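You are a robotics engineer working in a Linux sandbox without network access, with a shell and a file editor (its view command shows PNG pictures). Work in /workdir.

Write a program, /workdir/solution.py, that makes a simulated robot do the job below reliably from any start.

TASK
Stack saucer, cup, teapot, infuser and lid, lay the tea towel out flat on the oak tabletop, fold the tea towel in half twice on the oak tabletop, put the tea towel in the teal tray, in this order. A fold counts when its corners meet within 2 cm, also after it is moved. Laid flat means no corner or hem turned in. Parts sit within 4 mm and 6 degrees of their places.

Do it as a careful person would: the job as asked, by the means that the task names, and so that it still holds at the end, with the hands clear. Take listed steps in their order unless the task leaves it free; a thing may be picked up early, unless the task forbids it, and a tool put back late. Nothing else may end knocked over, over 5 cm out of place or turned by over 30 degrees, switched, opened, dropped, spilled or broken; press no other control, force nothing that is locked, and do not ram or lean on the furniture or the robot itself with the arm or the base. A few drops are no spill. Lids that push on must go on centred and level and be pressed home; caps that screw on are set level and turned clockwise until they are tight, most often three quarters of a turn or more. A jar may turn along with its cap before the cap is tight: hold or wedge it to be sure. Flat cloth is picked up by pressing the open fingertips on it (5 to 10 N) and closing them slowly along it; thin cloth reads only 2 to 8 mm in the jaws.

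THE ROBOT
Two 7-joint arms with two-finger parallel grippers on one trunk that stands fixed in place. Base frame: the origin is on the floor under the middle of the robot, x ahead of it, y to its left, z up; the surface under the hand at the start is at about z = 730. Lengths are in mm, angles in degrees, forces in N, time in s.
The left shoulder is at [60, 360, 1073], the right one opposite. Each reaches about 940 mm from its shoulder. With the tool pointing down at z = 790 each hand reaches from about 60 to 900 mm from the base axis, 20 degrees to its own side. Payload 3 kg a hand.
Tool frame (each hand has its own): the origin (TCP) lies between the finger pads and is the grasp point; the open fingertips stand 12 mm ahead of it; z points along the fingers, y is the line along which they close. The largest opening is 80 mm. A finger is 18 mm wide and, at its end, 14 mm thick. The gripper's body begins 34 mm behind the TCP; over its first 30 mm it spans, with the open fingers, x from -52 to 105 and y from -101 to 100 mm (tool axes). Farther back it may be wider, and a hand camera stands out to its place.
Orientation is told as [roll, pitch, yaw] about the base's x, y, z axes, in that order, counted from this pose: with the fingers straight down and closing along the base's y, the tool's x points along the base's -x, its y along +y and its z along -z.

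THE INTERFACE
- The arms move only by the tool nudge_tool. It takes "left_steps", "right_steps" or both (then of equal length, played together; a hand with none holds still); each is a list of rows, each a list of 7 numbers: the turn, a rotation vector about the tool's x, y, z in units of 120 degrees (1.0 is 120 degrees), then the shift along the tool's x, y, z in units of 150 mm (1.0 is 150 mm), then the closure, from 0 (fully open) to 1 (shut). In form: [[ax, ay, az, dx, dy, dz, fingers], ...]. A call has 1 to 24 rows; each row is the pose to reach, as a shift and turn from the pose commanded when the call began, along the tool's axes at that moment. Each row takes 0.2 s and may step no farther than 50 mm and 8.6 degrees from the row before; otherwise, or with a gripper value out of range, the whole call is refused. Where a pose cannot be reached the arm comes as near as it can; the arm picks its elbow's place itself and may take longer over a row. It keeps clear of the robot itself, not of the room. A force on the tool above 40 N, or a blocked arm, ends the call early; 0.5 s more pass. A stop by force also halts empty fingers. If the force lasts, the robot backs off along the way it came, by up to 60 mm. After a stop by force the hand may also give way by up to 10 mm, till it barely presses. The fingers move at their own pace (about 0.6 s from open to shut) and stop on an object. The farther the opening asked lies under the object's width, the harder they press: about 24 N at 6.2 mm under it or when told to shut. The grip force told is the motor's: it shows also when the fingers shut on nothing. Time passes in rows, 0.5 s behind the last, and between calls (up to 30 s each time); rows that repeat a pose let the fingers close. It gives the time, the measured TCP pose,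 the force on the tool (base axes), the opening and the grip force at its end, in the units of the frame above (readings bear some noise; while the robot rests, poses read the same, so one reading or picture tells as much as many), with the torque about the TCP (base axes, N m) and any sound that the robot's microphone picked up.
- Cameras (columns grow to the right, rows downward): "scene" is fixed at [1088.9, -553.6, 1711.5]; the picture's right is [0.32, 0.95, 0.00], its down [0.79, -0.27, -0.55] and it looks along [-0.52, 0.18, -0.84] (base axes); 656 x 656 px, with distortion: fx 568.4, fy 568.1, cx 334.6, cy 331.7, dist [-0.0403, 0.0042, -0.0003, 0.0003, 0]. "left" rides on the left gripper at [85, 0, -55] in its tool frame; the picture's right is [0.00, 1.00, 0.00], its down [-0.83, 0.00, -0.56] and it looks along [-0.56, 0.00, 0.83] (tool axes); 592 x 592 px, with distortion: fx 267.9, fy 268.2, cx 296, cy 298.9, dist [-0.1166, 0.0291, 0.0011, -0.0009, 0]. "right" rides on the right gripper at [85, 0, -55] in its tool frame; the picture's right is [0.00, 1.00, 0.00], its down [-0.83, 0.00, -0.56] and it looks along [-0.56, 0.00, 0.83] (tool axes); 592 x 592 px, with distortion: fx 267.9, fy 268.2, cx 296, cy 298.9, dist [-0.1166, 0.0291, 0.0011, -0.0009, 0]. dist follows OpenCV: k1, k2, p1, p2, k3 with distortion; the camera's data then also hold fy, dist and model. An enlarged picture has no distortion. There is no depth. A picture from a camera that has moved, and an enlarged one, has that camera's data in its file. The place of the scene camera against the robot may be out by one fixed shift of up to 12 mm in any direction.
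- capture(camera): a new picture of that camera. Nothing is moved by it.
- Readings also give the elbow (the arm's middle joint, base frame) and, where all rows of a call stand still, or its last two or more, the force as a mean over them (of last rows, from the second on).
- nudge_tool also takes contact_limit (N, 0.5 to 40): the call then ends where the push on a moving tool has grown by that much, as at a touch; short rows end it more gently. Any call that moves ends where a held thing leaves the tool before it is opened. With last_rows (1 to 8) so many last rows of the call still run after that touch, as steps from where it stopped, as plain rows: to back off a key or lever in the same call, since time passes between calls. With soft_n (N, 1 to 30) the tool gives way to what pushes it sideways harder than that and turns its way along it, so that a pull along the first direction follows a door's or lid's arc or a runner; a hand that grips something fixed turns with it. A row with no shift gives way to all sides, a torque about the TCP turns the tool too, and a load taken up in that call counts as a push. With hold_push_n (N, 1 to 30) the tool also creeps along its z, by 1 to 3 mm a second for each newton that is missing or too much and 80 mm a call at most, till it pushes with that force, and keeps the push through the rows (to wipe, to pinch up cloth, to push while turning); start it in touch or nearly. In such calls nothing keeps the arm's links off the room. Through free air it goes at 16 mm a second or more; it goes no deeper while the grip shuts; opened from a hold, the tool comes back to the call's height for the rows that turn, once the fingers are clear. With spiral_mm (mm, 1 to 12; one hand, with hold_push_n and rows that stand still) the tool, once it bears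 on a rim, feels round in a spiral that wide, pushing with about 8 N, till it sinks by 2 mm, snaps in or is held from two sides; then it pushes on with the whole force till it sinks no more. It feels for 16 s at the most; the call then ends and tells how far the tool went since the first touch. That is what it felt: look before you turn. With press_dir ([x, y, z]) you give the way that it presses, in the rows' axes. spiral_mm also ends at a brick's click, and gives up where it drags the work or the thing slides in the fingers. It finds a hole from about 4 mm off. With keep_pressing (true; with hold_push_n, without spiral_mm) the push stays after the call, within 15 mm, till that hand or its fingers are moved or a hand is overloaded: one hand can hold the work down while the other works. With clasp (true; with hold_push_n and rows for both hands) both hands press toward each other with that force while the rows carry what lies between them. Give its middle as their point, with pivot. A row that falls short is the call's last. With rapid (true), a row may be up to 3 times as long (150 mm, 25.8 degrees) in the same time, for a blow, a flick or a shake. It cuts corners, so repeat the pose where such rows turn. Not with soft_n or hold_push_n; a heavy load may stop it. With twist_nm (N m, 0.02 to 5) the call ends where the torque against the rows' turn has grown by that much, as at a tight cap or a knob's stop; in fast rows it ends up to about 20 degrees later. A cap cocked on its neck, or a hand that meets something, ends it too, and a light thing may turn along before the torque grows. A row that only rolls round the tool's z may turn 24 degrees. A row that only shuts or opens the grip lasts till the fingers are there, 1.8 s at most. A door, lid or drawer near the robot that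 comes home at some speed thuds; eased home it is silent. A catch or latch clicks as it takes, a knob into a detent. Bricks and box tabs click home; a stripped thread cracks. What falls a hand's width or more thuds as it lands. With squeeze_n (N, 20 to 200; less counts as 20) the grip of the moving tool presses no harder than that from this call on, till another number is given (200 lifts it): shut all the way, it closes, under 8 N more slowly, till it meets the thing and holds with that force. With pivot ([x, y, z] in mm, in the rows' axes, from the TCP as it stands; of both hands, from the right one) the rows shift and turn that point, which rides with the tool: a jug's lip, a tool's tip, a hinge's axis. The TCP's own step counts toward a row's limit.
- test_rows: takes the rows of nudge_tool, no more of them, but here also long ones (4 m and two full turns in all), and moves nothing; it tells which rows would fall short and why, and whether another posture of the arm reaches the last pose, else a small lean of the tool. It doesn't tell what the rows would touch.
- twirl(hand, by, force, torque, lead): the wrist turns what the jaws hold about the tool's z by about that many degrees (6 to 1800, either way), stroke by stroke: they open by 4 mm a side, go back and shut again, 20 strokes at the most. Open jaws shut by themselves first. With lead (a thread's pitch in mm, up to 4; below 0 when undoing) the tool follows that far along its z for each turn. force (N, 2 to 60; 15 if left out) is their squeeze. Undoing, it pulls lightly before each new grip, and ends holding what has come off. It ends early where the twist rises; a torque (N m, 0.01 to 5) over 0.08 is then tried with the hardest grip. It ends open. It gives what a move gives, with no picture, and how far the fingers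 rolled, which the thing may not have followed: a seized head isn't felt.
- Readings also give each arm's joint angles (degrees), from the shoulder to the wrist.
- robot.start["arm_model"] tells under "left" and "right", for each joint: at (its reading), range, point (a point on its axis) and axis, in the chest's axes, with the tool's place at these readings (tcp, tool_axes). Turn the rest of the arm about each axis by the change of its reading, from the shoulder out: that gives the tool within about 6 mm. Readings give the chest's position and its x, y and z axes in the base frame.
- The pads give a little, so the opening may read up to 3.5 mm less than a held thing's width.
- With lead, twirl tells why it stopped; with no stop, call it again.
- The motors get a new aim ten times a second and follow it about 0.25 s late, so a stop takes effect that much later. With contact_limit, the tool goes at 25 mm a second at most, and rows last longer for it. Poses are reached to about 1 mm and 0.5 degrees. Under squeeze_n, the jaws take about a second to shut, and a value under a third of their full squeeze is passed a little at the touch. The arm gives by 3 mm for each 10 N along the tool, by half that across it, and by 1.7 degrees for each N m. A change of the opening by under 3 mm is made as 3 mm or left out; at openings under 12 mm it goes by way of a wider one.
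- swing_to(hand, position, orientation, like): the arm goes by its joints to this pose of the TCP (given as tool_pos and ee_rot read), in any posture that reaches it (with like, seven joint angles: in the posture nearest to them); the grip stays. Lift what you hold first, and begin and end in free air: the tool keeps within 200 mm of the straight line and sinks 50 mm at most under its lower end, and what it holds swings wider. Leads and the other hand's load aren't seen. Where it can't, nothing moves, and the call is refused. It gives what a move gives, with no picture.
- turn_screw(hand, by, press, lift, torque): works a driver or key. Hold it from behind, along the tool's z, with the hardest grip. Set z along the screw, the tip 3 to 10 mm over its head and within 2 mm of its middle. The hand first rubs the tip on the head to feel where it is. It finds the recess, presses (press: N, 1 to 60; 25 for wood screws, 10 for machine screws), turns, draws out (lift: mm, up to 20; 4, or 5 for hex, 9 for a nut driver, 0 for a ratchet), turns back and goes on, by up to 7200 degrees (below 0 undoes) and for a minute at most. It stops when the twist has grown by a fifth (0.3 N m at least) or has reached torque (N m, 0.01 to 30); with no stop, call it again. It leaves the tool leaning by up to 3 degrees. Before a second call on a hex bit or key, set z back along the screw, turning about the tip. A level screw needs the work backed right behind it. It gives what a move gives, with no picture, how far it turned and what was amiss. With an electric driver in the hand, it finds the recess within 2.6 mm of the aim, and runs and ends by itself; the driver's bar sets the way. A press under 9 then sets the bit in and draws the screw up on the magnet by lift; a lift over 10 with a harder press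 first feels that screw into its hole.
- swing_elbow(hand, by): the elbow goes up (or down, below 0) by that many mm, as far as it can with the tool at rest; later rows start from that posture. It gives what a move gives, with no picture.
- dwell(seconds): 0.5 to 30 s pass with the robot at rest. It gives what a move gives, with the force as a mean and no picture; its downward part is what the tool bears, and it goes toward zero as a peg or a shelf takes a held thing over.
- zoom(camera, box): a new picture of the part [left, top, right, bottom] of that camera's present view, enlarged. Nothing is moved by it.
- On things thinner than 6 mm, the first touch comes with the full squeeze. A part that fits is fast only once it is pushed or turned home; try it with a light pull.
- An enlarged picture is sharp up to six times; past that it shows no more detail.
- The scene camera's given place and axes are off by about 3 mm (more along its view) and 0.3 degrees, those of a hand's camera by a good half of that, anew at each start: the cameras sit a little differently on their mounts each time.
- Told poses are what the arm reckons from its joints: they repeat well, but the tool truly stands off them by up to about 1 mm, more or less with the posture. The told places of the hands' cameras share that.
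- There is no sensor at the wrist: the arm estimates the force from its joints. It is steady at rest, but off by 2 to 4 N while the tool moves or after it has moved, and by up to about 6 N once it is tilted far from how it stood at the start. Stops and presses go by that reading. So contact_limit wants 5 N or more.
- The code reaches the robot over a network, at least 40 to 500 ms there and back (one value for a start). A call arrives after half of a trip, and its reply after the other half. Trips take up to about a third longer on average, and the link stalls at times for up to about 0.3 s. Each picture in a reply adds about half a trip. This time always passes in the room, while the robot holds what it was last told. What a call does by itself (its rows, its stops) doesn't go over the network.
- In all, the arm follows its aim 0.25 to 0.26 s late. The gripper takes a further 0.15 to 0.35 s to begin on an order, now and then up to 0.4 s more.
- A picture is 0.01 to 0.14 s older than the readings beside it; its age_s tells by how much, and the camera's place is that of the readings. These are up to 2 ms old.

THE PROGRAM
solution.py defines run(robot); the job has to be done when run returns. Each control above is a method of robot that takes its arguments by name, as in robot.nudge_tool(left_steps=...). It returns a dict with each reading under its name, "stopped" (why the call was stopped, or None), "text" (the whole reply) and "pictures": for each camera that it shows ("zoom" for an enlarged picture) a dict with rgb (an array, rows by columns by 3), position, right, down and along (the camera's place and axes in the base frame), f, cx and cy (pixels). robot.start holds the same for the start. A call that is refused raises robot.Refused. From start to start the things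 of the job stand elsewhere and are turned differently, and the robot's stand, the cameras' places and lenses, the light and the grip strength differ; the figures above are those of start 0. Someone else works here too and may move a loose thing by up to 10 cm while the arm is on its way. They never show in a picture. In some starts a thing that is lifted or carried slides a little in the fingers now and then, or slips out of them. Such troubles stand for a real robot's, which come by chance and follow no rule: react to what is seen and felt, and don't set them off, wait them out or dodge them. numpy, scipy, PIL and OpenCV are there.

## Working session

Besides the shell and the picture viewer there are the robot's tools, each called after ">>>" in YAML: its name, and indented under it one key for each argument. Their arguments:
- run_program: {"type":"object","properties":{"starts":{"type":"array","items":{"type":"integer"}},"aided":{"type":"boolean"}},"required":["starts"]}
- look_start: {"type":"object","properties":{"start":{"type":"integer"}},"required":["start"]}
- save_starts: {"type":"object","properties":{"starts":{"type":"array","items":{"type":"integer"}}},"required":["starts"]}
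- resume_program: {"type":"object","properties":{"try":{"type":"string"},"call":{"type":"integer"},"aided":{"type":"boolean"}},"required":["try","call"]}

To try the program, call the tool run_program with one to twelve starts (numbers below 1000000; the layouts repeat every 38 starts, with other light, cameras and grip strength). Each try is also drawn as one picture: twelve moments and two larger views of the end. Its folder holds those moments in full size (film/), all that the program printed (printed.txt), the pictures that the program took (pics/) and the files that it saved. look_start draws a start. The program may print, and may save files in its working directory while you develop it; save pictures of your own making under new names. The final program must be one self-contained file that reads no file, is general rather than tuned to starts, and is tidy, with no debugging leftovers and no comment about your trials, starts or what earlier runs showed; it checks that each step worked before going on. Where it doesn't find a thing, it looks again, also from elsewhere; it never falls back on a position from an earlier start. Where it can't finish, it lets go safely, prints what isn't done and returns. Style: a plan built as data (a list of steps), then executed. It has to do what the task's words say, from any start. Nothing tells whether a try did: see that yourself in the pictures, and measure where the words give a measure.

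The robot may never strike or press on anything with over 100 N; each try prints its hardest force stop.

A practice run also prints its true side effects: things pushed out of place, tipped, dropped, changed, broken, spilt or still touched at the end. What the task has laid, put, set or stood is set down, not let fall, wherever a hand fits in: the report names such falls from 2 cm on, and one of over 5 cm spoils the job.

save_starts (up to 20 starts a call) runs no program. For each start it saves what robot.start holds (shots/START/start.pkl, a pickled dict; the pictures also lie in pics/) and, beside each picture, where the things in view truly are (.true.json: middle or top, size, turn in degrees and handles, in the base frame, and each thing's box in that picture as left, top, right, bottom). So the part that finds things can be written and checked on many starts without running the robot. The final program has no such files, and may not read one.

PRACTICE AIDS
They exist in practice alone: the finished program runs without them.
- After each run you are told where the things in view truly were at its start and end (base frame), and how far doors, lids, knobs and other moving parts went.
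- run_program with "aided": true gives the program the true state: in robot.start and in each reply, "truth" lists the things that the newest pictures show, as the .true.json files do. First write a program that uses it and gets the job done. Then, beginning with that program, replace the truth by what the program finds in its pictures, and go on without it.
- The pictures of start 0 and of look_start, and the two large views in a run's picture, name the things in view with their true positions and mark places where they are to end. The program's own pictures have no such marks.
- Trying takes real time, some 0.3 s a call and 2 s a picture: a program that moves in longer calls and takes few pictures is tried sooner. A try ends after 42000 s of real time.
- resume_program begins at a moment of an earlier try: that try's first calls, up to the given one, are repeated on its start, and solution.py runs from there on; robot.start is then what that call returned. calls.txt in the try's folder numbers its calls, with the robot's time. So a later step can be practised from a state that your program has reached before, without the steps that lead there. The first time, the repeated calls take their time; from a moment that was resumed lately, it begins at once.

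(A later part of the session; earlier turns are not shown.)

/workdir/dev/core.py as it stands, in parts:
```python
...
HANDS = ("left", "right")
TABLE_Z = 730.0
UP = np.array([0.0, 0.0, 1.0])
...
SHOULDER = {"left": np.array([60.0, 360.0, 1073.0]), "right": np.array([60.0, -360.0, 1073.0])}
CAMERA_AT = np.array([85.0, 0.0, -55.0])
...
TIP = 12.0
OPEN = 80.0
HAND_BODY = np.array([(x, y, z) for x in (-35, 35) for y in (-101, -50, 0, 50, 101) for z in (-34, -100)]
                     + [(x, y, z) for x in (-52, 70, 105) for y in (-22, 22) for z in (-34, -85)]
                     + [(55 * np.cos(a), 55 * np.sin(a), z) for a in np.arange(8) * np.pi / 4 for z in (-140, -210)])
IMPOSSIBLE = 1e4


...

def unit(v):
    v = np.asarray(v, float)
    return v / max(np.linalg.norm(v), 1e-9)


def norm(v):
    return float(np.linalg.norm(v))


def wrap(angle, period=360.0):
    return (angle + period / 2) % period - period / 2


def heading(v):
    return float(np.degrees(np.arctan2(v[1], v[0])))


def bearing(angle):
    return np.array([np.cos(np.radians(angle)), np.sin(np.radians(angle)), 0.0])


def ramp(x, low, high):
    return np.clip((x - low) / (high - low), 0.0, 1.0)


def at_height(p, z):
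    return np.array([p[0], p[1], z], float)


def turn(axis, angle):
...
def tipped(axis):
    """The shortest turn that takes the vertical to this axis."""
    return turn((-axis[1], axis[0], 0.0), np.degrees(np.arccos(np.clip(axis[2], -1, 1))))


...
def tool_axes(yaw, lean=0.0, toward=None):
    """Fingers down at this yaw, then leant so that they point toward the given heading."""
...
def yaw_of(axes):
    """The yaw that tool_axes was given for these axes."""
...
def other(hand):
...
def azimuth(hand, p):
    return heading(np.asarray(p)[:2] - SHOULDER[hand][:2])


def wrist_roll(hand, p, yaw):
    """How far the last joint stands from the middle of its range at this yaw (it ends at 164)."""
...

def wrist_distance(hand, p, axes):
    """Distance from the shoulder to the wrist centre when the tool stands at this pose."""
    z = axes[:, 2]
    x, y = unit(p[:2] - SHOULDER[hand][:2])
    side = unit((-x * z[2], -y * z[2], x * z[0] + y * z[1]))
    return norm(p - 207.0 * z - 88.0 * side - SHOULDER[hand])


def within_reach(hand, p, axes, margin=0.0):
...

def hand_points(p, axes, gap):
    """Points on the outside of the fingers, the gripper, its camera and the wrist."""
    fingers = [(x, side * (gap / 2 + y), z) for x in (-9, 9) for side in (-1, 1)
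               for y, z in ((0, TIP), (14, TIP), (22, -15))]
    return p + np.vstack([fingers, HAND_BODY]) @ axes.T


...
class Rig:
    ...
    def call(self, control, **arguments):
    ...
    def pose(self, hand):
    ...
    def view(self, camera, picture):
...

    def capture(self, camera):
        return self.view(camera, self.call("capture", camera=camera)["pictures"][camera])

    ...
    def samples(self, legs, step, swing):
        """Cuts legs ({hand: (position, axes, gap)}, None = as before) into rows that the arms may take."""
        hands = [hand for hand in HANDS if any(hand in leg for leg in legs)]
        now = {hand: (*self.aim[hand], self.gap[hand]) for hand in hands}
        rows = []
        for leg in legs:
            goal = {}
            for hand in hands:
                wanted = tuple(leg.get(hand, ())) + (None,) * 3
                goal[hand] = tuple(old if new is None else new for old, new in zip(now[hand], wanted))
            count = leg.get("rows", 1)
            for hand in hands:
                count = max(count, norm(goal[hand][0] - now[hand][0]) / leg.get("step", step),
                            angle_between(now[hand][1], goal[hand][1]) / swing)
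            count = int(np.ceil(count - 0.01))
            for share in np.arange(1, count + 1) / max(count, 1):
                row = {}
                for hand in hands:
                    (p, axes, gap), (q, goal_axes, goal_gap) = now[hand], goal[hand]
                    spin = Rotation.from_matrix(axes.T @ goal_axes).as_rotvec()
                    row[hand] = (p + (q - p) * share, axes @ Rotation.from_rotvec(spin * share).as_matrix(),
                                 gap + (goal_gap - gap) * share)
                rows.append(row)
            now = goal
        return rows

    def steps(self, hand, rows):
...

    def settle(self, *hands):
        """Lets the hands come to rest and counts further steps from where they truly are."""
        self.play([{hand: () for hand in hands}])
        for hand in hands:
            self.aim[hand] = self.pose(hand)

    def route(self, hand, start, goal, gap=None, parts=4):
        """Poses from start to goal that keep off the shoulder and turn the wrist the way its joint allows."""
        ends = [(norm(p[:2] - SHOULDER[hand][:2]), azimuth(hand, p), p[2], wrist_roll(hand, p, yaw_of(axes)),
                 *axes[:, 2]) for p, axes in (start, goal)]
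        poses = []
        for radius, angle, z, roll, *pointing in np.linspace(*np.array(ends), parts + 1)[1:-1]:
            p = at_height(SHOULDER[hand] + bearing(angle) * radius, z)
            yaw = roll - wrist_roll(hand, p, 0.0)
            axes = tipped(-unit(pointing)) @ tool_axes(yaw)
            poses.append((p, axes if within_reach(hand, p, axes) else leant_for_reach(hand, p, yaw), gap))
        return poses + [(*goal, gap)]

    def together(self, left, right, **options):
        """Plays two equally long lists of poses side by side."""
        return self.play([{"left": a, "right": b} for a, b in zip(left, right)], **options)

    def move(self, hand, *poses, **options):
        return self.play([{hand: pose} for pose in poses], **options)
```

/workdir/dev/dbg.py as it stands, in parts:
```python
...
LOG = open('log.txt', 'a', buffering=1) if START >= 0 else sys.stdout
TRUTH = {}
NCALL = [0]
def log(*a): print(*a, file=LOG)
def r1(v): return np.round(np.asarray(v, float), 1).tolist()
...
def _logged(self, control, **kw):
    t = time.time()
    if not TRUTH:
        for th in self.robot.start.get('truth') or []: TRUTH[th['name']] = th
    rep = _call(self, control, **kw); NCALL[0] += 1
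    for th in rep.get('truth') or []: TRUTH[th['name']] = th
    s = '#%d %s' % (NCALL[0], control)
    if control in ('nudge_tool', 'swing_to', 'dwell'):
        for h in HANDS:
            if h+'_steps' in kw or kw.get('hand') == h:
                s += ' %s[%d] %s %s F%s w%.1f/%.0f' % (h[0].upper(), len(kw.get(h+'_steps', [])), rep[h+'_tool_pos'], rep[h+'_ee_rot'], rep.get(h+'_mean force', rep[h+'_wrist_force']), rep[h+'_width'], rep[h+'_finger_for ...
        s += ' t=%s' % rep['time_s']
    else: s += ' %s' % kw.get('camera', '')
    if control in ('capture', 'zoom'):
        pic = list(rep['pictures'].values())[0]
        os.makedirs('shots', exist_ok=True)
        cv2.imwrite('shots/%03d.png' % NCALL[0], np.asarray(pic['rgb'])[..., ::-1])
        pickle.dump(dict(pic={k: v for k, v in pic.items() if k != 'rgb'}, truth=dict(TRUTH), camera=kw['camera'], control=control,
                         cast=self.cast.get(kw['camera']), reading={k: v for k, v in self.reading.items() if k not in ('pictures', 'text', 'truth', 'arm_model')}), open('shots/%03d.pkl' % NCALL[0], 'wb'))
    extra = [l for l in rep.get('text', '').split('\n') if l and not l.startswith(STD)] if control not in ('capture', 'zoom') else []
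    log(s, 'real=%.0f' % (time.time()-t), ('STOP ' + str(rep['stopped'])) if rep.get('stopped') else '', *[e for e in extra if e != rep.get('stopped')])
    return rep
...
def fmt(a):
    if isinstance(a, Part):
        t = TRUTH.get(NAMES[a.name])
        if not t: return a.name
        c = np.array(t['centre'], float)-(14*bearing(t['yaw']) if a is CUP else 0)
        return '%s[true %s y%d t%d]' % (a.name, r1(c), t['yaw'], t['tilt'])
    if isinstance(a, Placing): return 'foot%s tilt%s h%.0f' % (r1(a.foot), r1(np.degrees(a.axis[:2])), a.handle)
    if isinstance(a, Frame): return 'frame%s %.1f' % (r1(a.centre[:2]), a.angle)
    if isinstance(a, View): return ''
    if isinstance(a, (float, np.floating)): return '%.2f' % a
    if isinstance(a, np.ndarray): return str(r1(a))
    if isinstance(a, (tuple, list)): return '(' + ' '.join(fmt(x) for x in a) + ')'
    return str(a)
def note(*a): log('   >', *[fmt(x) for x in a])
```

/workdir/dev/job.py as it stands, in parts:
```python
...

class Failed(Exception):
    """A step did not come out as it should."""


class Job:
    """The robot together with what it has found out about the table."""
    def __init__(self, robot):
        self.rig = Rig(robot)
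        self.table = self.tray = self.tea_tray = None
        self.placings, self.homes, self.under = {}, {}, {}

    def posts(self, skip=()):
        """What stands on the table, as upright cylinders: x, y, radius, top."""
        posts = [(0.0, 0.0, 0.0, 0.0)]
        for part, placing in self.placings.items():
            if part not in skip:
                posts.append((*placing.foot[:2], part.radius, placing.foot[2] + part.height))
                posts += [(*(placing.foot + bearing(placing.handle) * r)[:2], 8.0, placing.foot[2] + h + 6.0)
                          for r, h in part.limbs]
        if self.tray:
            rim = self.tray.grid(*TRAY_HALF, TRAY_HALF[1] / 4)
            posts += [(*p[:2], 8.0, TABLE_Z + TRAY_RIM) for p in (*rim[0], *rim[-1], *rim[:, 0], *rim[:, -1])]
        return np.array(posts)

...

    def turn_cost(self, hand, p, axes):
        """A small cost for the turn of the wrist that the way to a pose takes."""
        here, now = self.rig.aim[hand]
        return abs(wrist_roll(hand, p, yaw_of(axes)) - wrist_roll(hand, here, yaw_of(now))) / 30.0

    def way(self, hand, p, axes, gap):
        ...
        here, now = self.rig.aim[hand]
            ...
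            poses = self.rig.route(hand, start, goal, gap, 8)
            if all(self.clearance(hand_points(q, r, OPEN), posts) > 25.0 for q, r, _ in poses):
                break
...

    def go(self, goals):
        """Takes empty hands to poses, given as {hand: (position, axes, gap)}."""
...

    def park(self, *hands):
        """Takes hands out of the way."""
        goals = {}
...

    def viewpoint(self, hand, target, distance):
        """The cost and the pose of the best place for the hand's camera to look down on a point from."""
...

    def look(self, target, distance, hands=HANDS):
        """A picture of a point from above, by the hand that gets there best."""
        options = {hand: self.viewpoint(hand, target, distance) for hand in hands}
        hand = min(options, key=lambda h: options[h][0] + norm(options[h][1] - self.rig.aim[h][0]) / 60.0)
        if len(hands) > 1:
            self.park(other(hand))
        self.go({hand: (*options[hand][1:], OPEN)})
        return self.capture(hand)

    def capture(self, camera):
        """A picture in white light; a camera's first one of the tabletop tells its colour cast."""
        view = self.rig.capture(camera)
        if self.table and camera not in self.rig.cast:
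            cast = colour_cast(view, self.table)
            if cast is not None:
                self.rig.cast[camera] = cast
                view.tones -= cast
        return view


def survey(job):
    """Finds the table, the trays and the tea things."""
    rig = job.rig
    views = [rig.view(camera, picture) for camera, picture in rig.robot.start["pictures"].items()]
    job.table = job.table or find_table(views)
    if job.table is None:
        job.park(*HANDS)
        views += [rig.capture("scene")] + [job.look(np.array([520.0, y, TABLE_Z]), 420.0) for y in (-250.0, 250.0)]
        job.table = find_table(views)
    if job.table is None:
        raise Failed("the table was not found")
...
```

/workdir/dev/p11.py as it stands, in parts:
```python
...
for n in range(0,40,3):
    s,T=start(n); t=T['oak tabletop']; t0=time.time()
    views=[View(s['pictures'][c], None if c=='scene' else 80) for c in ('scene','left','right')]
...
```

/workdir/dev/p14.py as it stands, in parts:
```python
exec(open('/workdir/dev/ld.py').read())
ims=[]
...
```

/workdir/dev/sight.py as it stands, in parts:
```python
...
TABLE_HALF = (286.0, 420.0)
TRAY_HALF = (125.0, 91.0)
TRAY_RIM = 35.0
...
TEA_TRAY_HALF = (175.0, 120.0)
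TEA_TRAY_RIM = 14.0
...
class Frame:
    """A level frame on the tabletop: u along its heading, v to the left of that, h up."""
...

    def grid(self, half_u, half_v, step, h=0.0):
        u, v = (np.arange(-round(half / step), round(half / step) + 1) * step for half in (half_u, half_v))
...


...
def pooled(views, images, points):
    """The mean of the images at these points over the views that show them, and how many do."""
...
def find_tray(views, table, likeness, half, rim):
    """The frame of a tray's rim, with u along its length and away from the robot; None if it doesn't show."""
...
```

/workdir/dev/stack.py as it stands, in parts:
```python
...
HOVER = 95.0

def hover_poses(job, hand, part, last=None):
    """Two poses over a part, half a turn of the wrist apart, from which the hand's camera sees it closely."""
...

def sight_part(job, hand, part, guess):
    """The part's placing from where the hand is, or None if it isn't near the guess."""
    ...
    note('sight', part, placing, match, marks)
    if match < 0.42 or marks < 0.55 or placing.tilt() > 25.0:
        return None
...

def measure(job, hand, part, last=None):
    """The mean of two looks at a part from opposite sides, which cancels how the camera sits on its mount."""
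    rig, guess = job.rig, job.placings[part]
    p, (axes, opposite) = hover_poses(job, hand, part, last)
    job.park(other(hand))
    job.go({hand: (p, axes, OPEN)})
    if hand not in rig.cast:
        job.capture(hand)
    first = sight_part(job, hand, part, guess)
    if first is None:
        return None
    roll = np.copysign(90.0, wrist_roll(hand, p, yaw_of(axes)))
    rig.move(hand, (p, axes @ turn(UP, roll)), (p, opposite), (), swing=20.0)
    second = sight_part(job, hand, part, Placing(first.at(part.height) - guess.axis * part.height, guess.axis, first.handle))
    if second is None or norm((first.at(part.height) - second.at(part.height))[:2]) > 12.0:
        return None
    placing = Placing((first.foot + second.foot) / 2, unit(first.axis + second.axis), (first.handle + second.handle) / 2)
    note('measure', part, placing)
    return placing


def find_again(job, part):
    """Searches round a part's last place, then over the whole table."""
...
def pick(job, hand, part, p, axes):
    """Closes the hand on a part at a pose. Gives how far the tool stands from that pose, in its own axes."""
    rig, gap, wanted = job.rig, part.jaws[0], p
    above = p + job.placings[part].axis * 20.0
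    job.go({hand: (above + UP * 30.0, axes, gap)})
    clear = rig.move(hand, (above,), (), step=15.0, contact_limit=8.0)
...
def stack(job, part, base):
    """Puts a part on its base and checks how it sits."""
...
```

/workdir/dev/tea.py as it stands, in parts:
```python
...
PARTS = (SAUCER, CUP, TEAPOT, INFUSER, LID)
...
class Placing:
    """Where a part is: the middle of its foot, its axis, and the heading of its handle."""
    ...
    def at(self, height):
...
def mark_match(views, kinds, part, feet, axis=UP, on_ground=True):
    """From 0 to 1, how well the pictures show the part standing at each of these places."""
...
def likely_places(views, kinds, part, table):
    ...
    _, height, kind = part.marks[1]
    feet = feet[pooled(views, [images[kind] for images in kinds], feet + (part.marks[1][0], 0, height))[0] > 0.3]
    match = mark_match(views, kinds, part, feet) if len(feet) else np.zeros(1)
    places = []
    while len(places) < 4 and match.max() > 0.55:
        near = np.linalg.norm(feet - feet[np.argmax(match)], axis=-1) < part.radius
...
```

```bash
cd /workdir && python - <<'E'
s=open('dev/core.py').read()
def rep(a,b):
    global s
    assert a in s, a
    s=s.replace(a,b)
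def between(a,b,new):
    global s
    i=s.index(a); j=s.index(b,i); s=s[:i]+new+s[j:]
rep('IMPOSSIBLE = 1e4\n','''LEANS = np.array(sorted(np.arange(-35.0, 66.0, 2.5), key=abs))
IMPOSSIBLE = 1e4
''')
between('def unit(v):','def wrap(','''def norm(v):
    return np.linalg.norm(v, axis=-1)


def unit(v):
    v = np.asarray(v, float)
    return v / np.maximum(norm(v), 1e-9)[..., None]


''')
between('def heading(v):','def ramp(','''def heading(v):
    return np.degrees(np.arctan2(v[..., 1], v[..., 0]))


def bearing(angle):
    angle = np.radians(angle)
    return np.stack([np.cos(angle), np.sin(angle), 0.0 * angle], -1)


def lacking(value, wanted, scale=10.0):
    """A cost that grows as a value falls short of what is wanted."""
    return (np.maximum(wanted - value, 0.0) / scale) ** 2


''')
rep('''    return np.array([p[0], p[1], z], float)''','''    return np.asarray(p, float) * [1.0, 1.0, 0.0] + UP * z''')
rep("heading(np.asarray(p)[:2] - SHOULDER[hand][:2])","heading(p - SHOULDER[hand])")
between('def wrist_distance(','def hand_points(','''def wrist_centre(hand, p, pointing):
    """Where the arm's wrist is when the fingers point this way at p."""
    outward = bearing(azimuth(hand, p))
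    side = unit(UP * np.sum(outward * pointing, -1, keepdims=True) - outward * pointing[..., 2:])
    return p - 207.0 * pointing - 88.0 * side


def spare_reach(hand, p, pointing=-UP):
    """How far the arm is from being fully stretched or fully bent."""
    distance = norm(wrist_centre(hand, p, pointing) - SHOULDER[hand])
    return np.minimum(distance - 228.0, 712.0 - distance)


def strain(hand, p, axes):
    """A cost that grows as a pose nears the limits of the arm and is huge beyond them."""
    spare = (spare_reach(hand, p, axes[:, 2]) / 40.0, (160.0 - abs(wrist_roll(hand, p, yaw_of(axes)))) / 30.0)
    return sum(30.0 * lacking(x, 1.0, 1.0) + (x < 0) * IMPOSSIBLE for x in spare)


def lean_for_reach(hand, p):
    """The least lean of the tool along the arm with which it reaches p, and whether there is one."""
    offset, sin, cos = (p - SHOULDER[hand])[..., None, :], np.sin(np.radians(LEANS)), np.cos(np.radians(LEANS))
    distance = np.hypot(norm(offset[..., :2]) - 207.0 * sin - 88.0 * cos, offset[..., 2] + 207.0 * cos - 88.0 * sin)
    spare = np.minimum(np.minimum(distance - 228.0, 712.0 - distance), 10.0)
    return LEANS[np.argmax(spare, -1)], spare.max(-1) > 5.0


def leant_for_reach(hand, p, yaw):
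    return tool_axes(yaw, lean_for_reach(hand, p)[0], azimuth(hand, p))


def arm_line(hand, p, pointing):
    """Points along the middle of the arm, from the gripper to the shoulder."""
    shoulder, wrist = SHOULDER[hand], wrist_centre(hand, p, pointing)
    outward, distance = unit(wrist - shoulder), np.clip(norm(wrist - shoulder), 100.0, 718.0)[..., None]
    along = (326.0 ** 2 - 393.0 ** 2 + distance ** 2) / (2 * distance)
    elbow = shoulder + outward * along + unit(UP - outward * outward[..., 2:]) * np.sqrt(326.0 ** 2 - along ** 2)
    return np.stack(np.broadcast_arrays(p - 70.0 * pointing, p - 207.0 * pointing, *np.linspace(wrist, elbow, 4),
                                        (elbow + shoulder) / 2, shoulder), -2)


def crowding(first, second):
    """A cost that grows as the middle lines of the two arms near each other."""
    distance = norm(first[..., :, None, :] - second[..., None, :, :]).min((-1, -2))
    return lacking(distance, 260.0) + (distance < 150.0) * IMPOSSIBLE


''')
rep("    return turn((-axis[1], axis[0], 0.0)","    return turn((-axis[1], axis[0], 0.0)")
rep("axes if within_reach(hand, p, axes) else leant_for_reach(hand, p, yaw)","axes if spare_reach(hand, p, axes[:, 2]) > 4.0 else leant_for_reach(hand, p, yaw)")
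rep('''    def settle(self, *hands):''','''    def can(self, legs):
        """Whether the arms would get through these legs."""
        rows = self.samples(legs, np.inf, np.inf)[:24]
        reply = self.call("test_rows", **{hand + "_steps": self.steps(hand, rows) for hand in rows[0]})
        return not any("would fall short" in key for key in reply)

    def settle(self, *hands):''')
rep('leg.get("step", step)','step')
between('    def together(','    def move(','')
open('dev/core.py','w').write(s)

s=open('dev/sight.py').read()
rep('''    def grid(self, half_u''','''    def outside(self, half, points):
        """How far points lie outside a rectangle of these half sizes round the frame's centre."""
        return (np.abs(self.local(points)[..., :2]) - half).max(-1)

    def grid(self, half_u''')
open('dev/sight.py','w').write(s)

s=open('dev/job.py').read()
between('        if self.tray:\n','    def turn_cost','''        for frame, half, height in ((self.tray, TRAY_HALF, TRAY_RIM), (self.tea_tray, TEA_TRAY_HALF, TEA_TRAY_RIM)):
            if frame:
                rim = frame.grid(*half, half[0] / 8)
                posts += [(*p[:2], 6.0, TABLE_Z + height) for p in (*rim[0], *rim[-1], *rim[:, 0], *rim[:, -1])]
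        return np.array(posts)

    def clearance(self, p, axes, gap, posts):
        """How far the hand stays from the posts, from the table and from whatever lies beyond its far edge."""
        points = hand_points(p, axes, gap)
        beside = norm(points[:, None, :2] - posts[:, :2]) - posts[:, 2]
        room = min(np.maximum(beside, points[:, None, 2] - posts[:, 3]).min(),
                   points[-len(HAND_BODY):, 2].min() - TABLE_Z)
        return min(room, TABLE_HALF[0] + 20.0 - self.table.local(points)[:, 0].max()) if self.table else room

    def pose_cost(self, hand, p, axes, gap, posts):
        """The arm's strain in a pose plus a cost for coming near anything, the other shoulder included."""
        cost = strain(hand, p, axes)
        if cost < IMPOSSIBLE:
            room = self.clearance(p, axes, gap, posts)
            cost += 10.0 * lacking(room, 25.0) + (room < 4.0) * IMPOSSIBLE
            cost += crowding(arm_line(hand, p, axes[:, 2]), SHOULDER[other(hand)][None])
        return cost

''')
rep("self.clearance(hand_points(q, r, OPEN), posts) > 25.0","self.clearance(q, r, OPEN, posts) > 25.0")
between('    def go(self, goals):','    def park(','''    def legs_to(self, goals):
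        """The legs that take empty hands to poses, given as {hand: (position, axes, gap)}."""
        ways = {hand: self.way(hand, *goal) for hand, goal in goals.items()}
        return [dict(zip(ways, poses), rows=0) for poses in zip(*ways.values())] + [{hand: () for hand in goals}]

    def go(self, goals):
        if not self.rig.play(self.legs_to(goals)):
            raise Failed("the way of the " + " and the ".join(goals) + " hand was barred")

    def go_to_best(self, options, alone=True):
        """Takes a hand to the cheapest option (cost, hand, position, axes) that a dry run finds a way to."""
        options = sorted((option for option in options if option[0] < IMPOSSIBLE), key=lambda option: option[0])
        for rank in SPREAD[SPREAD < len(options)]:
            _, hand, p, axes = options[rank]
            if alone:
                self.park(other(hand))
            if self.rig.can(self.legs_to({hand: (p, axes, OPEN)})):
                self.go({hand: (p, axes, OPEN)})
                return hand
        raise Failed("no hand gets to where it could look from")

    def arm_line(self, hand):
        p, axes = self.rig.aim[hand]
        return arm_line(hand, p, axes[:, 2])

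''')
between('    def viewpoint(','    def capture(','''    def look(self, target, distance, hands=HANDS):
        """A picture of a point from above, by the hand that gets there best. A single hand works round the other."""
        posts, options = self.posts(), []
        for hand, yaw, lean in product(hands, np.arange(0.0, 360.0, 20.0), (-17.0, -8.0, 0.0, 10.0, 20.0, 30.0)):
            axes = tool_axes(yaw, lean)
            p = target - axes @ (unit((-0.3, 0.0, 1.0)) * distance + CAMERA_AT)
            cost = self.pose_cost(hand, p, axes, OPEN, posts) + self.turn_cost(hand, p, axes) + (lean + 17.0) / 2
            if len(hands) == 1:
                cost += crowding(arm_line(hand, p, axes[:, 2]), self.arm_line(other(hand)))
            options.append((cost + norm(p - self.rig.aim[hand][0]) / 60.0, hand, p, axes))
        return self.capture(self.go_to_best(options, len(hands) > 1))

    def hover(self, target, distance, hands=HANDS, last=None):
        """Takes a hand over a point, so that its wrist can turn half round there, to about the yaw last."""
        posts, options = self.posts(), []
        for hand, yaw, lean in product(hands, np.arange(0.0, 360.0, 15.0), (0.0, -12.0, 12.0, -24.0, 24.0)):
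            pair = [tool_axes(yaw + half_turn, lean, azimuth(hand, target)) for half_turn in (180.0, 0.0)]
            p = target - pair[0][:, 2] * distance
            cost = sum(self.pose_cost(hand, p, axes, OPEN, posts) for axes in pair) + abs(lean)
            cost += self.turn_cost(hand, p, pair[0]) + (0.0 if last is None else abs(wrap(yaw - last)) / 10.0)
            options.append((cost + norm(p - self.rig.aim[hand][0]) / 60.0, hand, p, pair[0]))
        return self.go_to_best(options)

    def turn_half_round(self, hand):
        """Two looks half a turn apart cancel how the camera sits on its mount."""
        p, axes = self.rig.aim[hand]
        roll = np.copysign(90.0, wrist_roll(hand, p, yaw_of(axes)))
        self.rig.move(hand, (p, axes @ turn(UP, roll)), (p, axes @ turn(UP, 2 * roll)), (), swing=20.0)

''')
rep('class Failed(Exception):','''SPREAD = np.array([0, 1, 3, 7, 15, 30, 60, 120])


class Failed(Exception):''')
open('dev/job.py','w').write(s)

s=open('dev/stack.py').read()
between('def hover_poses','def sight_part','')
between('def measure(','def find_again','''def measure(job, hand, part, last=None):
    """The mean of two looks at a part from opposite sides, or None if it isn't near where it was."""
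    guess = job.placings[part]
    job.hover(guess.at(part.height), HOVER, [hand], last)
    if hand not in job.rig.cast:
        job.capture(hand)
    first = sight_part(job, hand, part, guess)
    if first is None:
        return None
    job.turn_half_round(hand)
    guess = Placing(first.at(part.height) - guess.axis * part.height, guess.axis, first.handle)
    second = sight_part(job, hand, part, guess)
    if second is None or norm((first.at(part.height) - second.at(part.height))[:2]) > 12.0:
        return None
    placing = Placing((first.foot + second.foot) / 2, unit(first.axis + second.axis), (first.handle + second.handle) / 2)
    note('measure', part, placing)
    return placing


''')
rep("if match < 0.42 or marks < 0.55","if match < 0.33 or marks < 0.65")
rep('''    rig, gap, wanted = job.rig, part.jaws[0], p
''','''    rig, gap, wanted = job.rig, part.jaws[0], p
    job.park(other(hand))
''')
open('dev/stack.py','w').write(s)

s=open('dev/tea.py').read()
rep('''    feet = feet[pooled(views, [images[kind] for images in kinds], feet + (part.marks[1][0], 0, height))[0] > 0.3]
    match = mark_match(views, kinds, part, feet) if len(feet) else np.zeros(1)
''','''    feet = feet[pooled(views, [images[kind] for images in kinds], feet + (part.marks[1][0], 0, height))[0] > 0.3]
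    feet = feet[table.local(feet)[:, 1] > -150.0]
    match = mark_match(views, kinds, part, feet) if len(feet) else np.zeros(1)
''')
rep("while len(places) < 4 and match.max() > 0.55:","while len(places) < 4 and match.max() > 0.7:")
open('dev/tea.py','w').write(s)
E
cat > dev/cloth.py <<'E'


# ---------------------------------------------------------------- seeing the towel

TOWEL = np.array([392.0, 270.0])


def yellowness(view):
    red, yellow, _ = np.moveaxis(view.tones, -1, 0)
    return (ramp(yellow - red, 0.28, 0.62) * ramp(red, -0.2, -0.05)).astype(np.float32)


@dataclass
class Tip:
    """A pointed place of the outline, with a pinch (middle, heading into the cloth) along each of its edges."""
    point: np.ndarray
    angle: float
    pinches: list


class Outline:
    """The towel as it shows from above: its area, its middle, and points 2 mm apart round its rim."""
    CELL = 1.5

    def __init__(self, views, table):
        points = table.grid(TABLE_HALF[0] + 45.0, TABLE_HALF[1], self.CELL, 2.0)[:-int(45.0 / self.CELL)]
        cover, count = pooled(views, [yellowness(view) for view in views], points)
        labels, number = ndimage.label(ndimage.binary_opening(ndimage.gaussian_filter(cover, 0.7) > 0.5))
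        sizes = np.bincount(labels.ravel(), minlength=2)[1:] * self.CELL ** 2
        if sizes.max() < 1500.0:
            raise Failed("the towel was not seen")
        mask = ndimage.binary_fill_holes(labels == np.argmax(sizes) + 1)
        self.area, self.middle = mask.sum() * self.CELL ** 2, points[mask].mean(0)
        contour = max(cv2.findContours(mask.astype(np.uint8), cv2.RETR_EXTERNAL, cv2.CHAIN_APPROX_NONE)[0], key=len)
        columns, rows = contour[:, 0].T
        rim = ndimage.gaussian_filter1d(points[rows, columns], 1.0, axis=0, mode="wrap")
        length = np.cumsum(norm(rim - np.roll(rim, 1, 0)))
        chosen = np.searchsorted(length, np.arange(0.0, length[-1], 2.0))
        self.rim, self.sure = rim[chosen], ndimage.binary_erosion(count > 0, iterations=3)[rows, columns][chosen]
        if np.cross(self.rim, np.roll(self.rim, -1, 0))[:, 2].sum() < 0:
            self.rim, self.sure = self.rim[::-1], self.sure[::-1]
        self.rim += np.cross(unit(np.roll(self.rim, -2, 0) - np.roll(self.rim, 2, 0)), UP) * self.CELL / 2

    def tips(self):
        rim, count = self.rim, len(self.rim)
        ahead, behind = np.roll(rim, -18, 0) - rim, np.roll(rim, 18, 0) - rim
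        angle = (heading(behind) - heading(ahead)) % 360.0
        sharpest = (angle == ndimage.minimum_filter1d(angle, 31, mode="wrap")) & (angle < 140.0)
        tips = []
        for i in np.flatnonzero(sharpest & ndimage.minimum_filter1d(self.sure, 31, mode="wrap")):
            pinches = []
            for way in (1, -1):
                near, middle, far, across = (rim[(i + way * k) % count] for k in (4, 15, 27, -15))
                inward = np.cross(UP, unit(far - near)) * way
                pinches.append((middle + inward * min(12.0, norm(across - middle) / 2), heading(inward)))
            tips.append(Tip(rim[i], angle[i], pinches))
        return tips

    def box(self, angle):
        """The frame and the size of the rectangle that the rim follows, with u nearest to this heading."""
        centre, _, turned = cv2.minAreaRect(self.rim[:, :2].astype(np.float32))
        frame = Frame((*centre, 0.0), angle + wrap(turned - angle, 90.0))
        for _ in range(3):
            local = frame.local(self.rim)[:, :2]
            half, sides, slopes = np.abs(local).max(0), np.zeros((2, 2)), []
            for axis, sign in product((0, 1), (-1, 1)):
                on = (local[:, axis] * sign > half[axis] / 2) & (np.abs(local[:, 1 - axis]) < 0.7 * half[1 - axis])
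                along, out = local[on, 1 - axis], local[on, axis]
                if on.sum() < 10:
                    return frame, 2 * half
                sides[axis, (sign + 1) // 2] = np.median(out)
                slopes.append((np.polyfit(along, out, 1)[0] * (1 if axis else -1), half[1 - axis] ** 2))
            slope = np.average(np.array(slopes)[:, 0], weights=np.array(slopes)[:, 1])
            frame = Frame(frame.at(*sides.mean(1)), frame.angle + np.degrees(np.arctan(slope)))
        return frame, sides[:, 1] - sides[:, 0]

    def edges_across(self, frame, u, band=25.0):
        """Where the rim lies on both sides of a frame's u axis, near this place along it."""
        local = frame.local(self.rim)
        near = local[np.abs(local[:, 0] - u) < band, 1]
        if not (np.any(near < 0) and np.any(near > 0)):
            raise Failed("the towel has lost its shape")
        return np.array([np.median(near[near < 0]), np.median(near[near > 0])])

    def dents(self, frame, size):
        """How far the rim stays from each corner of a rectangle, and its deepest dent anywhere."""
        corners = frame.at(size[0] / 2 * np.array([-1, -1, 1, 1]), size[1] / 2 * np.array([-1, 1, -1, 1]), 2.0)
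        return norm(self.rim - corners[:, None]).min(1), -frame.outside(size / 2, self.rim).min()


def see_towel(job, closely=False):
    """The outline of the towel on the table. Closely takes two looks from right above it."""
    views = []
    for place in (job.towel, job.table.at(-120.0, -150.0), job.table.at(-120.0, 120.0), job.table.at(100.0, 0.0)):
        if closely and not views:
            hand = job.hover(place, 360.0)
            views.append(job.capture(hand))
            job.turn_half_round(hand)
            views.append(job.capture(hand))
        else:
            views.append(job.look(place, 430.0))
        try:
            outline = Outline(views, job.table)
        except Failed:
            continue
        job.towel = outline.middle
        note('towel', outline)
        if outline.sure.mean() > 0.97 or len(views) > 3:
            return outline
    raise Failed("the towel was not found")


# ---------------------------------------------------------------- handling cloth

def clear_of_trays(job, points):
    return np.minimum(job.tray.outside(TRAY_HALF, points), job.tea_tray.outside(TEA_TRAY_HALF, points))


def clear_of_china(job, points):
    """How far points are from the tea things, their handles included."""
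    room = np.inf
    for part, placing in job.placings.items():
        radius = max([part.radius] + [r for r, _ in part.limbs]) / 2 + part.radius / 2
        beside = norm((points - placing.foot)[..., :2]) - radius
        room = np.minimum(room, np.maximum(beside, points[..., 2] - placing.foot[2] - part.height))
    return room


def stage_cost(job, stage):
    """The cost of hands at places, given as {hand: (positions, yaws)} for any number of candidates at once."""
    cost, lines = 0.0, []
    for hand, (p, yaw) in stage.items():
        lean, reached = lean_for_reach(hand, p)
        sin, cos = (f(np.radians(lean))[..., None] for f in (np.sin, np.cos))
        lines.append(arm_line(hand, p, bearing(azimuth(hand, p)) * sin - UP * cos))
        cost = cost + (lean / 15.0) ** 2 + ~reached * IMPOSSIBLE
        cost = cost + lacking(160.0 - np.abs(wrist_roll(hand, p, yaw)), 25.0, 4.0)
        cost = cost + lacking(clear_of_china(job, lines[-1][..., :3, :]).min(-1), 110.0, 8.0)
        cost = cost + lacking(p[..., 0], 230.0) + lacking(-job.table.local(p)[..., 0], 130.0 - TABLE_HALF[0])
    return cost + crowding(*lines, *(SHOULDER[other(hand)][None] for hand in stage if len(stage) == 1))


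def facing(places):
    """A stage in which the two hands turn their narrow sides to each other."""
    return {hand: (p, heading(places[other(hand)] - p)) for hand, p in places.items()}


def legs_through(job, stages):
    """Legs through stages, with the tools leant for reach. Two hands turn round each other without parting."""
    now = {hand: (p, yaw_of(axes)) for hand, (p, axes) in job.rig.aim.items()}
    legs = []
    for stage in stages:
        rolls = {hand: [wrist_roll(hand, *now[hand]), wrist_roll(hand, *stage[hand])] for hand in stage}
        parts = max(max(abs(rolls[hand][1] - rolls[hand][0]) / 60.0, norm(p - now[hand][0]) / 170.0)
                    for hand, (p, _) in stage.items())
        for share in np.linspace(0.0, 1.0, int(parts) + 2)[1:]:
            places = {hand: now[hand][0] + (p - now[hand][0]) * share for hand, (p, _) in stage.items()}
            if len(stage) == 2:
                spans = [at_height(x["left"][0] - x["right"][0], 0.0) for x in (now, stage)]
                angle = heading(spans[0]) + wrap(heading(spans[1]) - heading(spans[0])) * share
                half = bearing(angle) * np.interp(share, (0, 1), norm(spans)) / 2
                middle = (places["left"] + places["right"]) / 2
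                places = {hand: at_height(middle + half * side, places[hand][2]) for hand, side in zip(HANDS, (1, -1))}
            legs.append({hand: (p, leant_for_reach(hand, p, np.interp(share, (0, 1), rolls[hand]) - wrist_roll(hand, p, 0.0)))
                         for hand, p in places.items()})
        now.update(stage)
    return legs


def choose(job, what, costs, stages_of):
    """The index of the cheapest candidate whose stages clear everything and pass a dry run."""
    order, posts = np.argsort(costs, axis=None), job.posts()
    for flat in order[SPREAD[SPREAD < len(order)]]:
        index = np.unravel_index(flat, costs.shape)
        if costs[index] < IMPOSSIBLE:
            legs = legs_through(job, stages_of(index))
            room = min(job.clearance(*pose, 40.0, posts) for leg in legs for pose in leg.values())
            note('choose', what, costs[index], room, [[(hand[0], job.table.local(p)) for hand, (p, _) in s.items()] for s in stages_of(index)])
            if room > 6.0 and job.rig.can(legs):
                return index
    raise Failed("no way was found to " + what)


def has_cloth(job, hand):
    return job.rig.gap[hand] == 0.0 and job.rig.width(hand) > 1.1


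def convey(job, stages, step=40.0):
    """Takes the cloth through stages and checks that the hands still have it."""
    arrived = job.rig.play(legs_through(job, stages), step=step)
    note('convey', 'towel')
    if not all(has_cloth(job, hand) for stage in stages for hand in stage):
        raise Failed("the towel slipped out of the fingers")
    if not arrived:
        raise Failed("the hands did not get through with the towel")


def raised(job, hands, h):
    """The stage right above where the hands are."""
    return {hand: (at_height(job.rig.aim[hand][0], TABLE_Z + h), yaw_of(job.rig.aim[hand][1])) for hand in hands}


def press_pose(job, hand, point, yaw, gap, beside=False):
    """The cost and the pose for setting both fingertips on a point, closing across this yaw or its opposite."""
    posts, options = job.posts(), []
    for half_turn, lean in product((0.0, 180.0), (0.0, 10.0, -10.0, 20.0, -20.0, 30.0, -30.0)):
        axes = tool_axes(yaw + half_turn, lean)
        p = at_height(point, TABLE_Z + 2.0 - TIP * axes[2, 2] + 9.0 * abs(axes[2, 0]))
        cost = job.pose_cost(hand, p, axes, gap, posts) + abs(lean) + half_turn / 20.0
        if beside:
            cost += crowding(arm_line(hand, p, axes[:, 2]), job.arm_line(other(hand)))
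            cost += abs(wrap(yaw + half_turn - heading(job.rig.aim[other(hand)][0] - p))) / 8.0
        options.append((cost, p, axes))
    return min(options, key=lambda option: option[0])


def press(job, poses, gap, force, close):
    """Presses the open fingertips on the cloth at poses ({hand: (position, axes)}) and may close them along it."""
    rig = job.rig
    above = {hand: (p + UP * 60.0, axes, gap) for hand, (p, axes) in poses.items()}
    down = [{hand: (p + UP * 8.0,) for hand, (p, _) in poses.items()}]
    if not rig.can(job.legs_to(above) + down):
        raise Failed("the hand does not get to the towel")
    job.go(above)
    rig.play(down, step=26.0)
    upright = all(axes[2, 2] < -0.999 for _, axes in poses.values())
    for hands in [list(poses)] if upright else [[hand] for hand in poses]:
        legs = [dict(dict.fromkeys(hands, ()), rows=5)]
        if close:
            legs += [dict(dict.fromkeys(hands, (None, None, 0.0)), rows=6), dict(dict.fromkeys(hands, ()), rows=2)]
        rig.play(legs, hold_push_n=force, press_dir=[float(x) for x in -poses[hands[0]][1][2]])


def pinch(job, poses, gap, force=7.0):
    """Pinches up the cloth at poses. Tells whether every hand has it."""
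    press(job, poses, gap, force, True)
    job.rig.play([{hand: (job.rig.aim[hand][0] + UP * 8.0,) for hand in poses}])
    note('pinch', [job.table.local(p) for p, _ in poses.values()], 'towel')
    return all(has_cloth(job, hand) for hand in poses)


def release(job, hands, gap=50.0):
    rig = job.rig
    rig.play([dict.fromkeys(hands, (None, None, gap))])
    rig.play([{hand: (rig.aim[hand][0] + UP * 90.0,) for hand in hands}], step=30.0)


def pinch_tip(job, hands, tips, beside=False):
    """Pinches the best of some tips, given as (cost, tip). Gives the hand that has it, or None."""
    options = []
    for hand, (cost, tip) in product(hands, tips):
        for point, inward in tip.pinches:
            strain, p, axes = press_pose(job, hand, point, inward, 40.0, beside)
            options.append((cost + strain + lacking(-job.table.outside(TABLE_HALF, point), 25.0, 2.0), hand, p, axes))
    cost, hand, p, axes = min(options, key=lambda option: option[0], default=(IMPOSSIBLE,) * 4)
    if cost >= IMPOSSIBLE:
        return None
    if not beside:
        job.park(other(hand))
    if pinch(job, {hand: (p, axes)}, 40.0):
        return hand
    release(job, [hand], 40.0)
    return None


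def stretch(job, longest):
    """Parts the hands slowly until the cloth between them is taut. Gives how far apart they then are."""
    rig = job.rig
    span = rig.aim["left"][0] - rig.aim["right"][0]
    outward = unit(span) * max(longest - norm(span), 6.0) / 2
    places = {hand: rig.aim[hand][0] + outward * side for hand, side in zip(HANDS, (1, -1))}
    rig.play([{hand: (p, leant_for_reach(hand, p, yaw_of(rig.aim[hand][1]))) for hand, p in places.items()}],
             step=5.0, contact_limit=5.0)
    note('stretch', norm(rig.pose("left")[0] - rig.pose("right")[0]), 'towel')
    return norm(rig.pose("left")[0] - rig.pose("right")[0])
E
cat > dev/towel.py <<'E'


# ---------------------------------------------------------------- laying the towel out

DIAGONAL = 456.0


def pick(index, shape, stage):
    """One candidate's stage out of a stage of many."""
    return {hand: (np.broadcast_to(p, (*shape, 3))[index], np.broadcast_to(yaw, shape)[index])
            for hand, (p, yaw) in stage.items()}


def pinching_cost(job, hand, points, spread):
    """A cost for how badly a hand could pinch at points that may turn out so far from these."""
    return (lacking(spare_reach(hand, at_height(points, TABLE_Z + 14.0)), spread + 10.0)
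            + lacking(clear_of_trays(job, points), spread + 30.0)
            + lacking(-job.table.outside(TABLE_HALF, points), spread + 10.0)
            + lacking(clear_of_china(job, points), spread + 90.0))


def trail(job, holder):
    """Lets the towel hang from one hand and lays its lowest corner out for the other. Gives where that should be."""
    free = other(holder)
    tip = job.table.grid(240.0, 160.0, 40.0)[:, :, None, None]
    angle, low = np.arange(0.0, 360.0, 15.0)[:, None], np.array([70.0, 160.0, 250.0])[:, None]
    way = bearing(angle)
    start, end = tip - way * 90.0 + UP * (DIAGONAL + 25.0), tip + way * (DIAGONAL - 0.75 * low) + UP * low
    stages = [{holder: (p, angle + 180.0)} for p in (start, end)]
    costs = pinching_cost(job, free, tip, 60.0) + pinching_cost(job, free, tip + way * 100.0, 20.0) / 2
    costs = costs + stage_cost(job, stages[0]) + stage_cost(job, {**stages[1], free: (tip + UP * 14.0, angle)})
    costs = costs + stage_cost(job, {**stages[1], free: (tip + UP * 200.0, angle)}) / 2
    for distance in np.arange(-90.0, 400.0, 60.0):
        under = tip + way * distance
        costs = costs + lacking(clear_of_china(job, under), 90.0) + lacking(clear_of_trays(job, under), 50.0, 40.0)
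    lift = raised(job, [holder], DIAGONAL + 25.0)
    index = choose(job, "lay out a corner", costs, lambda i: [lift] + [pick(i, costs.shape, s) for s in stages])
    convey(job, [lift, pick(index, costs.shape, stages[0])])
    convey(job, [pick(index, costs.shape, stages[1])], step=30.0)
    return np.broadcast_to(tip, (*costs.shape, 3))[index]


def pinch_near(job, hand, place, fitness):
    """Looks at a place and pinches the tip there that a function rates best, while the other hand holds on."""
    for _ in range(3):
        outline = Outline([job.look(place, 300.0, [hand])], job.table)
        tips = sorted(((fitness(tip), tip) for tip in outline.tips()), key=lambda pair: pair[0])
        note('tips', outline, [(cost, job.table.local(tip.point), tip.angle) for cost, tip in tips[:3]], 'towel')
        if not tips or tips[0][0] > 1000.0:
            place = min(outline.rim, key=lambda point: fitness(Tip(point, 90.0, [])))
        elif pinch_tip(job, [hand], tips[:1], beside=True):
            return True
    return False


def plan_crown(job, span):
    """Plans laying the stretched diagonal down so that the two other corners trail to one side."""
    grid = job.table.grid(320.0, 200.0, 40.0)[:-4, :, None, None]
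    angle, side = np.arange(0.0, 360.0, 15.0)[:, None], np.array([1.0, -1.0])
    along, aside = bearing(angle), bearing(angle + 90.0 * side)
    end, near, far = grid + along * (DIAGONAL - 15.0), grid + along * 135.0 + aside * 190.0, grid + along * 305.0 + aside * 190.0
    costs, plans = [], []
    for keeper in HANDS:
        free, up = other(keeper), aside * 220.0 + UP * 255.0
        slack = along * (DIAGONAL - span) / 2
        stages = [facing({keeper: grid + up + slack, free: grid + along * DIAGONAL + up - slack}),
                  facing({keeper: grid + up, free: end + up}),
                  {keeper: (grid + UP * 45.0, heading(near - grid)), free: (end + UP * 45.0, angle + 180.0)}]
        cost = pinching_cost(job, free, near, 40.0) + stage_cost(job, stages[1]) + stage_cost(job, stages[2])
        cost = cost + stage_cost(job, facing({keeper: grid + UP * 45.0, free: near + UP * 14.0}))
        cost = cost + lacking(-job.table.outside(TABLE_HALF, end), 20.0) + lacking(clear_of_trays(job, end), 20.0, 20.0)
        cost = cost + lacking(-job.table.outside(TABLE_HALF, grid), 0.0, 20.0) + lacking(clear_of_trays(job, far), 0.0, 30.0)
        for point in (*np.linspace(grid, end, 5), near, far, near + aside * 40.0, far + aside * 40.0):
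            cost = cost + lacking(clear_of_china(job, point), 50.0, 5.0)
        costs.append(cost)
        plans.append(stages)
    costs = np.array(costs)
    lift = {**raised(job, HANDS, 0.0)}
    lift = {hand: (at_height(p, max(job.rig.aim[hand][0][2], TABLE_Z + 140.0)), yaw) for hand, (p, yaw) in lift.items()}

    def stages_of(index):
        return [lift] + [pick(index[1:], costs.shape[1:], stage) for stage in plans[index[0]]]

    index = choose(job, "lay the towel down by its diagonal", costs, stages_of)
    return HANDS[index[0]], stages_of(index), np.broadcast_to(near, (*costs.shape, 3))[index]


def take_diagonal(job, outline):
    """Hands the towel from lowest corner to lowest corner until its diagonal is held. Gives the plan to go on with."""
    tips = [(tip.angle / 5.0 - norm(tip.point - outline.middle) / 5.0, tip) for tip in outline.tips()]
    holder = pinch_tip(job, HANDS, tips + [(100.0, Tip(outline.middle, 0.0, [(outline.middle, 0.0), (outline.middle, 90.0)]))])
    if holder is None:
        raise Failed("the towel was not gripped")
    for _ in range(6):
        free, place = other(holder), trail(job, holder)
        held = job.rig.aim[holder][0]
        away = unit(at_height(place - held, 0.0))
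        if not pinch_near(job, free, place, lambda tip: (place - tip.point) @ away + IMPOSSIBLE * ((tip.point - held) @ away < 120.0)):
            job.park(free)
            continue
        span = min(norm(job.rig.aim[free][0] - held), DIAGONAL - 20.0) - 15.0
        keeper, stages, corner = plan_crown(job, span)
        convey(job, stages[:2])
        if stretch(job, DIAGONAL + 24.0) > DIAGONAL - 24.0 and all(has_cloth(job, hand) for hand in HANDS):
            return keeper, stages[2:], corner
        if not has_cloth(job, free):
            holder, free = free, holder
        release(job, [holder])
        job.park(holder)
        holder = free
    raise Failed("the towel's corners were not found")


def take_short_edge(job, outline):
    """From any heap, gets the two corners of a short edge into the hands."""
    keeper, stages, corner = take_diagonal(job, outline)
    convey(job, stages, step=30.0)
    release(job, [other(keeper)])
    held = job.rig.aim[keeper][0]

    def fitness(tip):
        return norm(tip.point - corner) + IMPOSSIBLE * (not 150.0 < norm(tip.point - held) < 300.0)

    if not pinch_near(job, other(keeper), corner, fitness):
        raise Failed("the towel's second corner was not gripped")


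def lane(job):
    """The line between the trays, as a place along the table's v, that the towel is best laid along."""
    lines = job.table.at(np.linspace(-270.0, 120.0, 14), np.arange(-120.0, 120.0, 2.0)[:, None])
    costs = lacking(clear_of_trays(job, lines).min(1), TOWEL[1] / 2 + 45.0, 20.0)
    costs += lacking(clear_of_trays(job, lines).min(1), TOWEL[1] / 2 + 10.0, 1.0)
    reach = [lacking(spare_reach(hand, lines[:, end] + UP * 14.0), 5.0, 6.0) for hand in HANDS for end in (1, -2)]
    return job.table.local(lines[np.argmin(costs + np.minimum(reach[0] + reach[3], reach[1] + reach[2])), 0])[1]


def spread(job):
    """Draws the towel by its two held corners onto the table and lets them drop over the near edge."""
    middle = lane(job)
    span = min(norm(job.rig.aim["left"][0] - job.rig.aim["right"][0]), 215.0)
    ends = np.array([-345.0, -325.0, -305.0, -290.0])

    def stage(u, h, width):
        return facing({hand: job.table.at(u, middle + side * width / 2, h) for hand, side in zip(HANDS, (1, -1))})

    def lay(end, width):
        return [stage(end + du, h, width) for du, h in ((390, 400), (380, 350), (280, 255), (140, 125), (50, 60), (0, 25))]

    lift = raised(job, HANDS, 200.0)
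    costs = stage_cost(job, stage(ends, 25.0, 235.0)) + np.arange(len(ends)) * 6.0
    end = ends[choose(job, "spread the towel", costs, lambda i: [lift] + lay(ends[i], 235.0))]
    convey(job, [lift, lay(end, span)[0]])
    width = stretch(job, 290.0)
    if not 190.0 < width < 285.0:
        raise Failed("the hands did not have a short edge of the towel")
    convey(job, lay(end, width - 6.0), step=30.0)
    release(job, HANDS, 60.0)
    job.towel = job.table.at(end + 190.0, middle)


def drag(job, point, shift, yaw):
    """Slides the towel by a point near its leading edge, with the open fingertips pressed on it."""
    options = []
    for hand in HANDS:
        cost, p, axes = press_pose(job, hand, point + shift, yaw, OPEN)
        start = at_height(point, p[2])
        options.append((cost + job.pose_cost(hand, start, axes, OPEN, job.posts()), hand, start, axes))
    cost, hand, p, axes = min(options, key=lambda option: option[0])
    job.park(other(hand))
    press(job, {hand: (p, axes)}, OPEN, 4.0, False)
    job.rig.move(hand, (job.rig.aim[hand][0] + shift,), (), step=12.0, hold_push_n=4.0, press_dir=[float(x) for x in -axes[2]])
    release(job, [hand], OPEN)
    job.towel = job.towel + shift


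def draw_onto_table(job, outline):
    """Draws the towel by its far edge until all of it lies on the table."""
    frame, size = outline.box(job.table.angle)
    far = frame.at(size[0] / 2 - 18.0, 0.0)
    goal = job.table.at(TOWEL[0] - TABLE_HALF[0], lane(job))
    drag(job, far, at_height(goal - far, 0.0), frame.angle)


def is_flat(job, outline):
    frame, size = outline.box(job.table.angle)
    corners, deepest = outline.dents(frame, size)
    note('flat', job.table.local(frame.centre), frame.angle - job.table.angle, size, corners, deepest, 'towel')
    return np.all(size > TOWEL - 9.0) and corners.max() < 10.0 and deepest < 10.0


def take_near_corners(job, outline):
    """Pinches the two near corners of a towel that lies nearly flat."""
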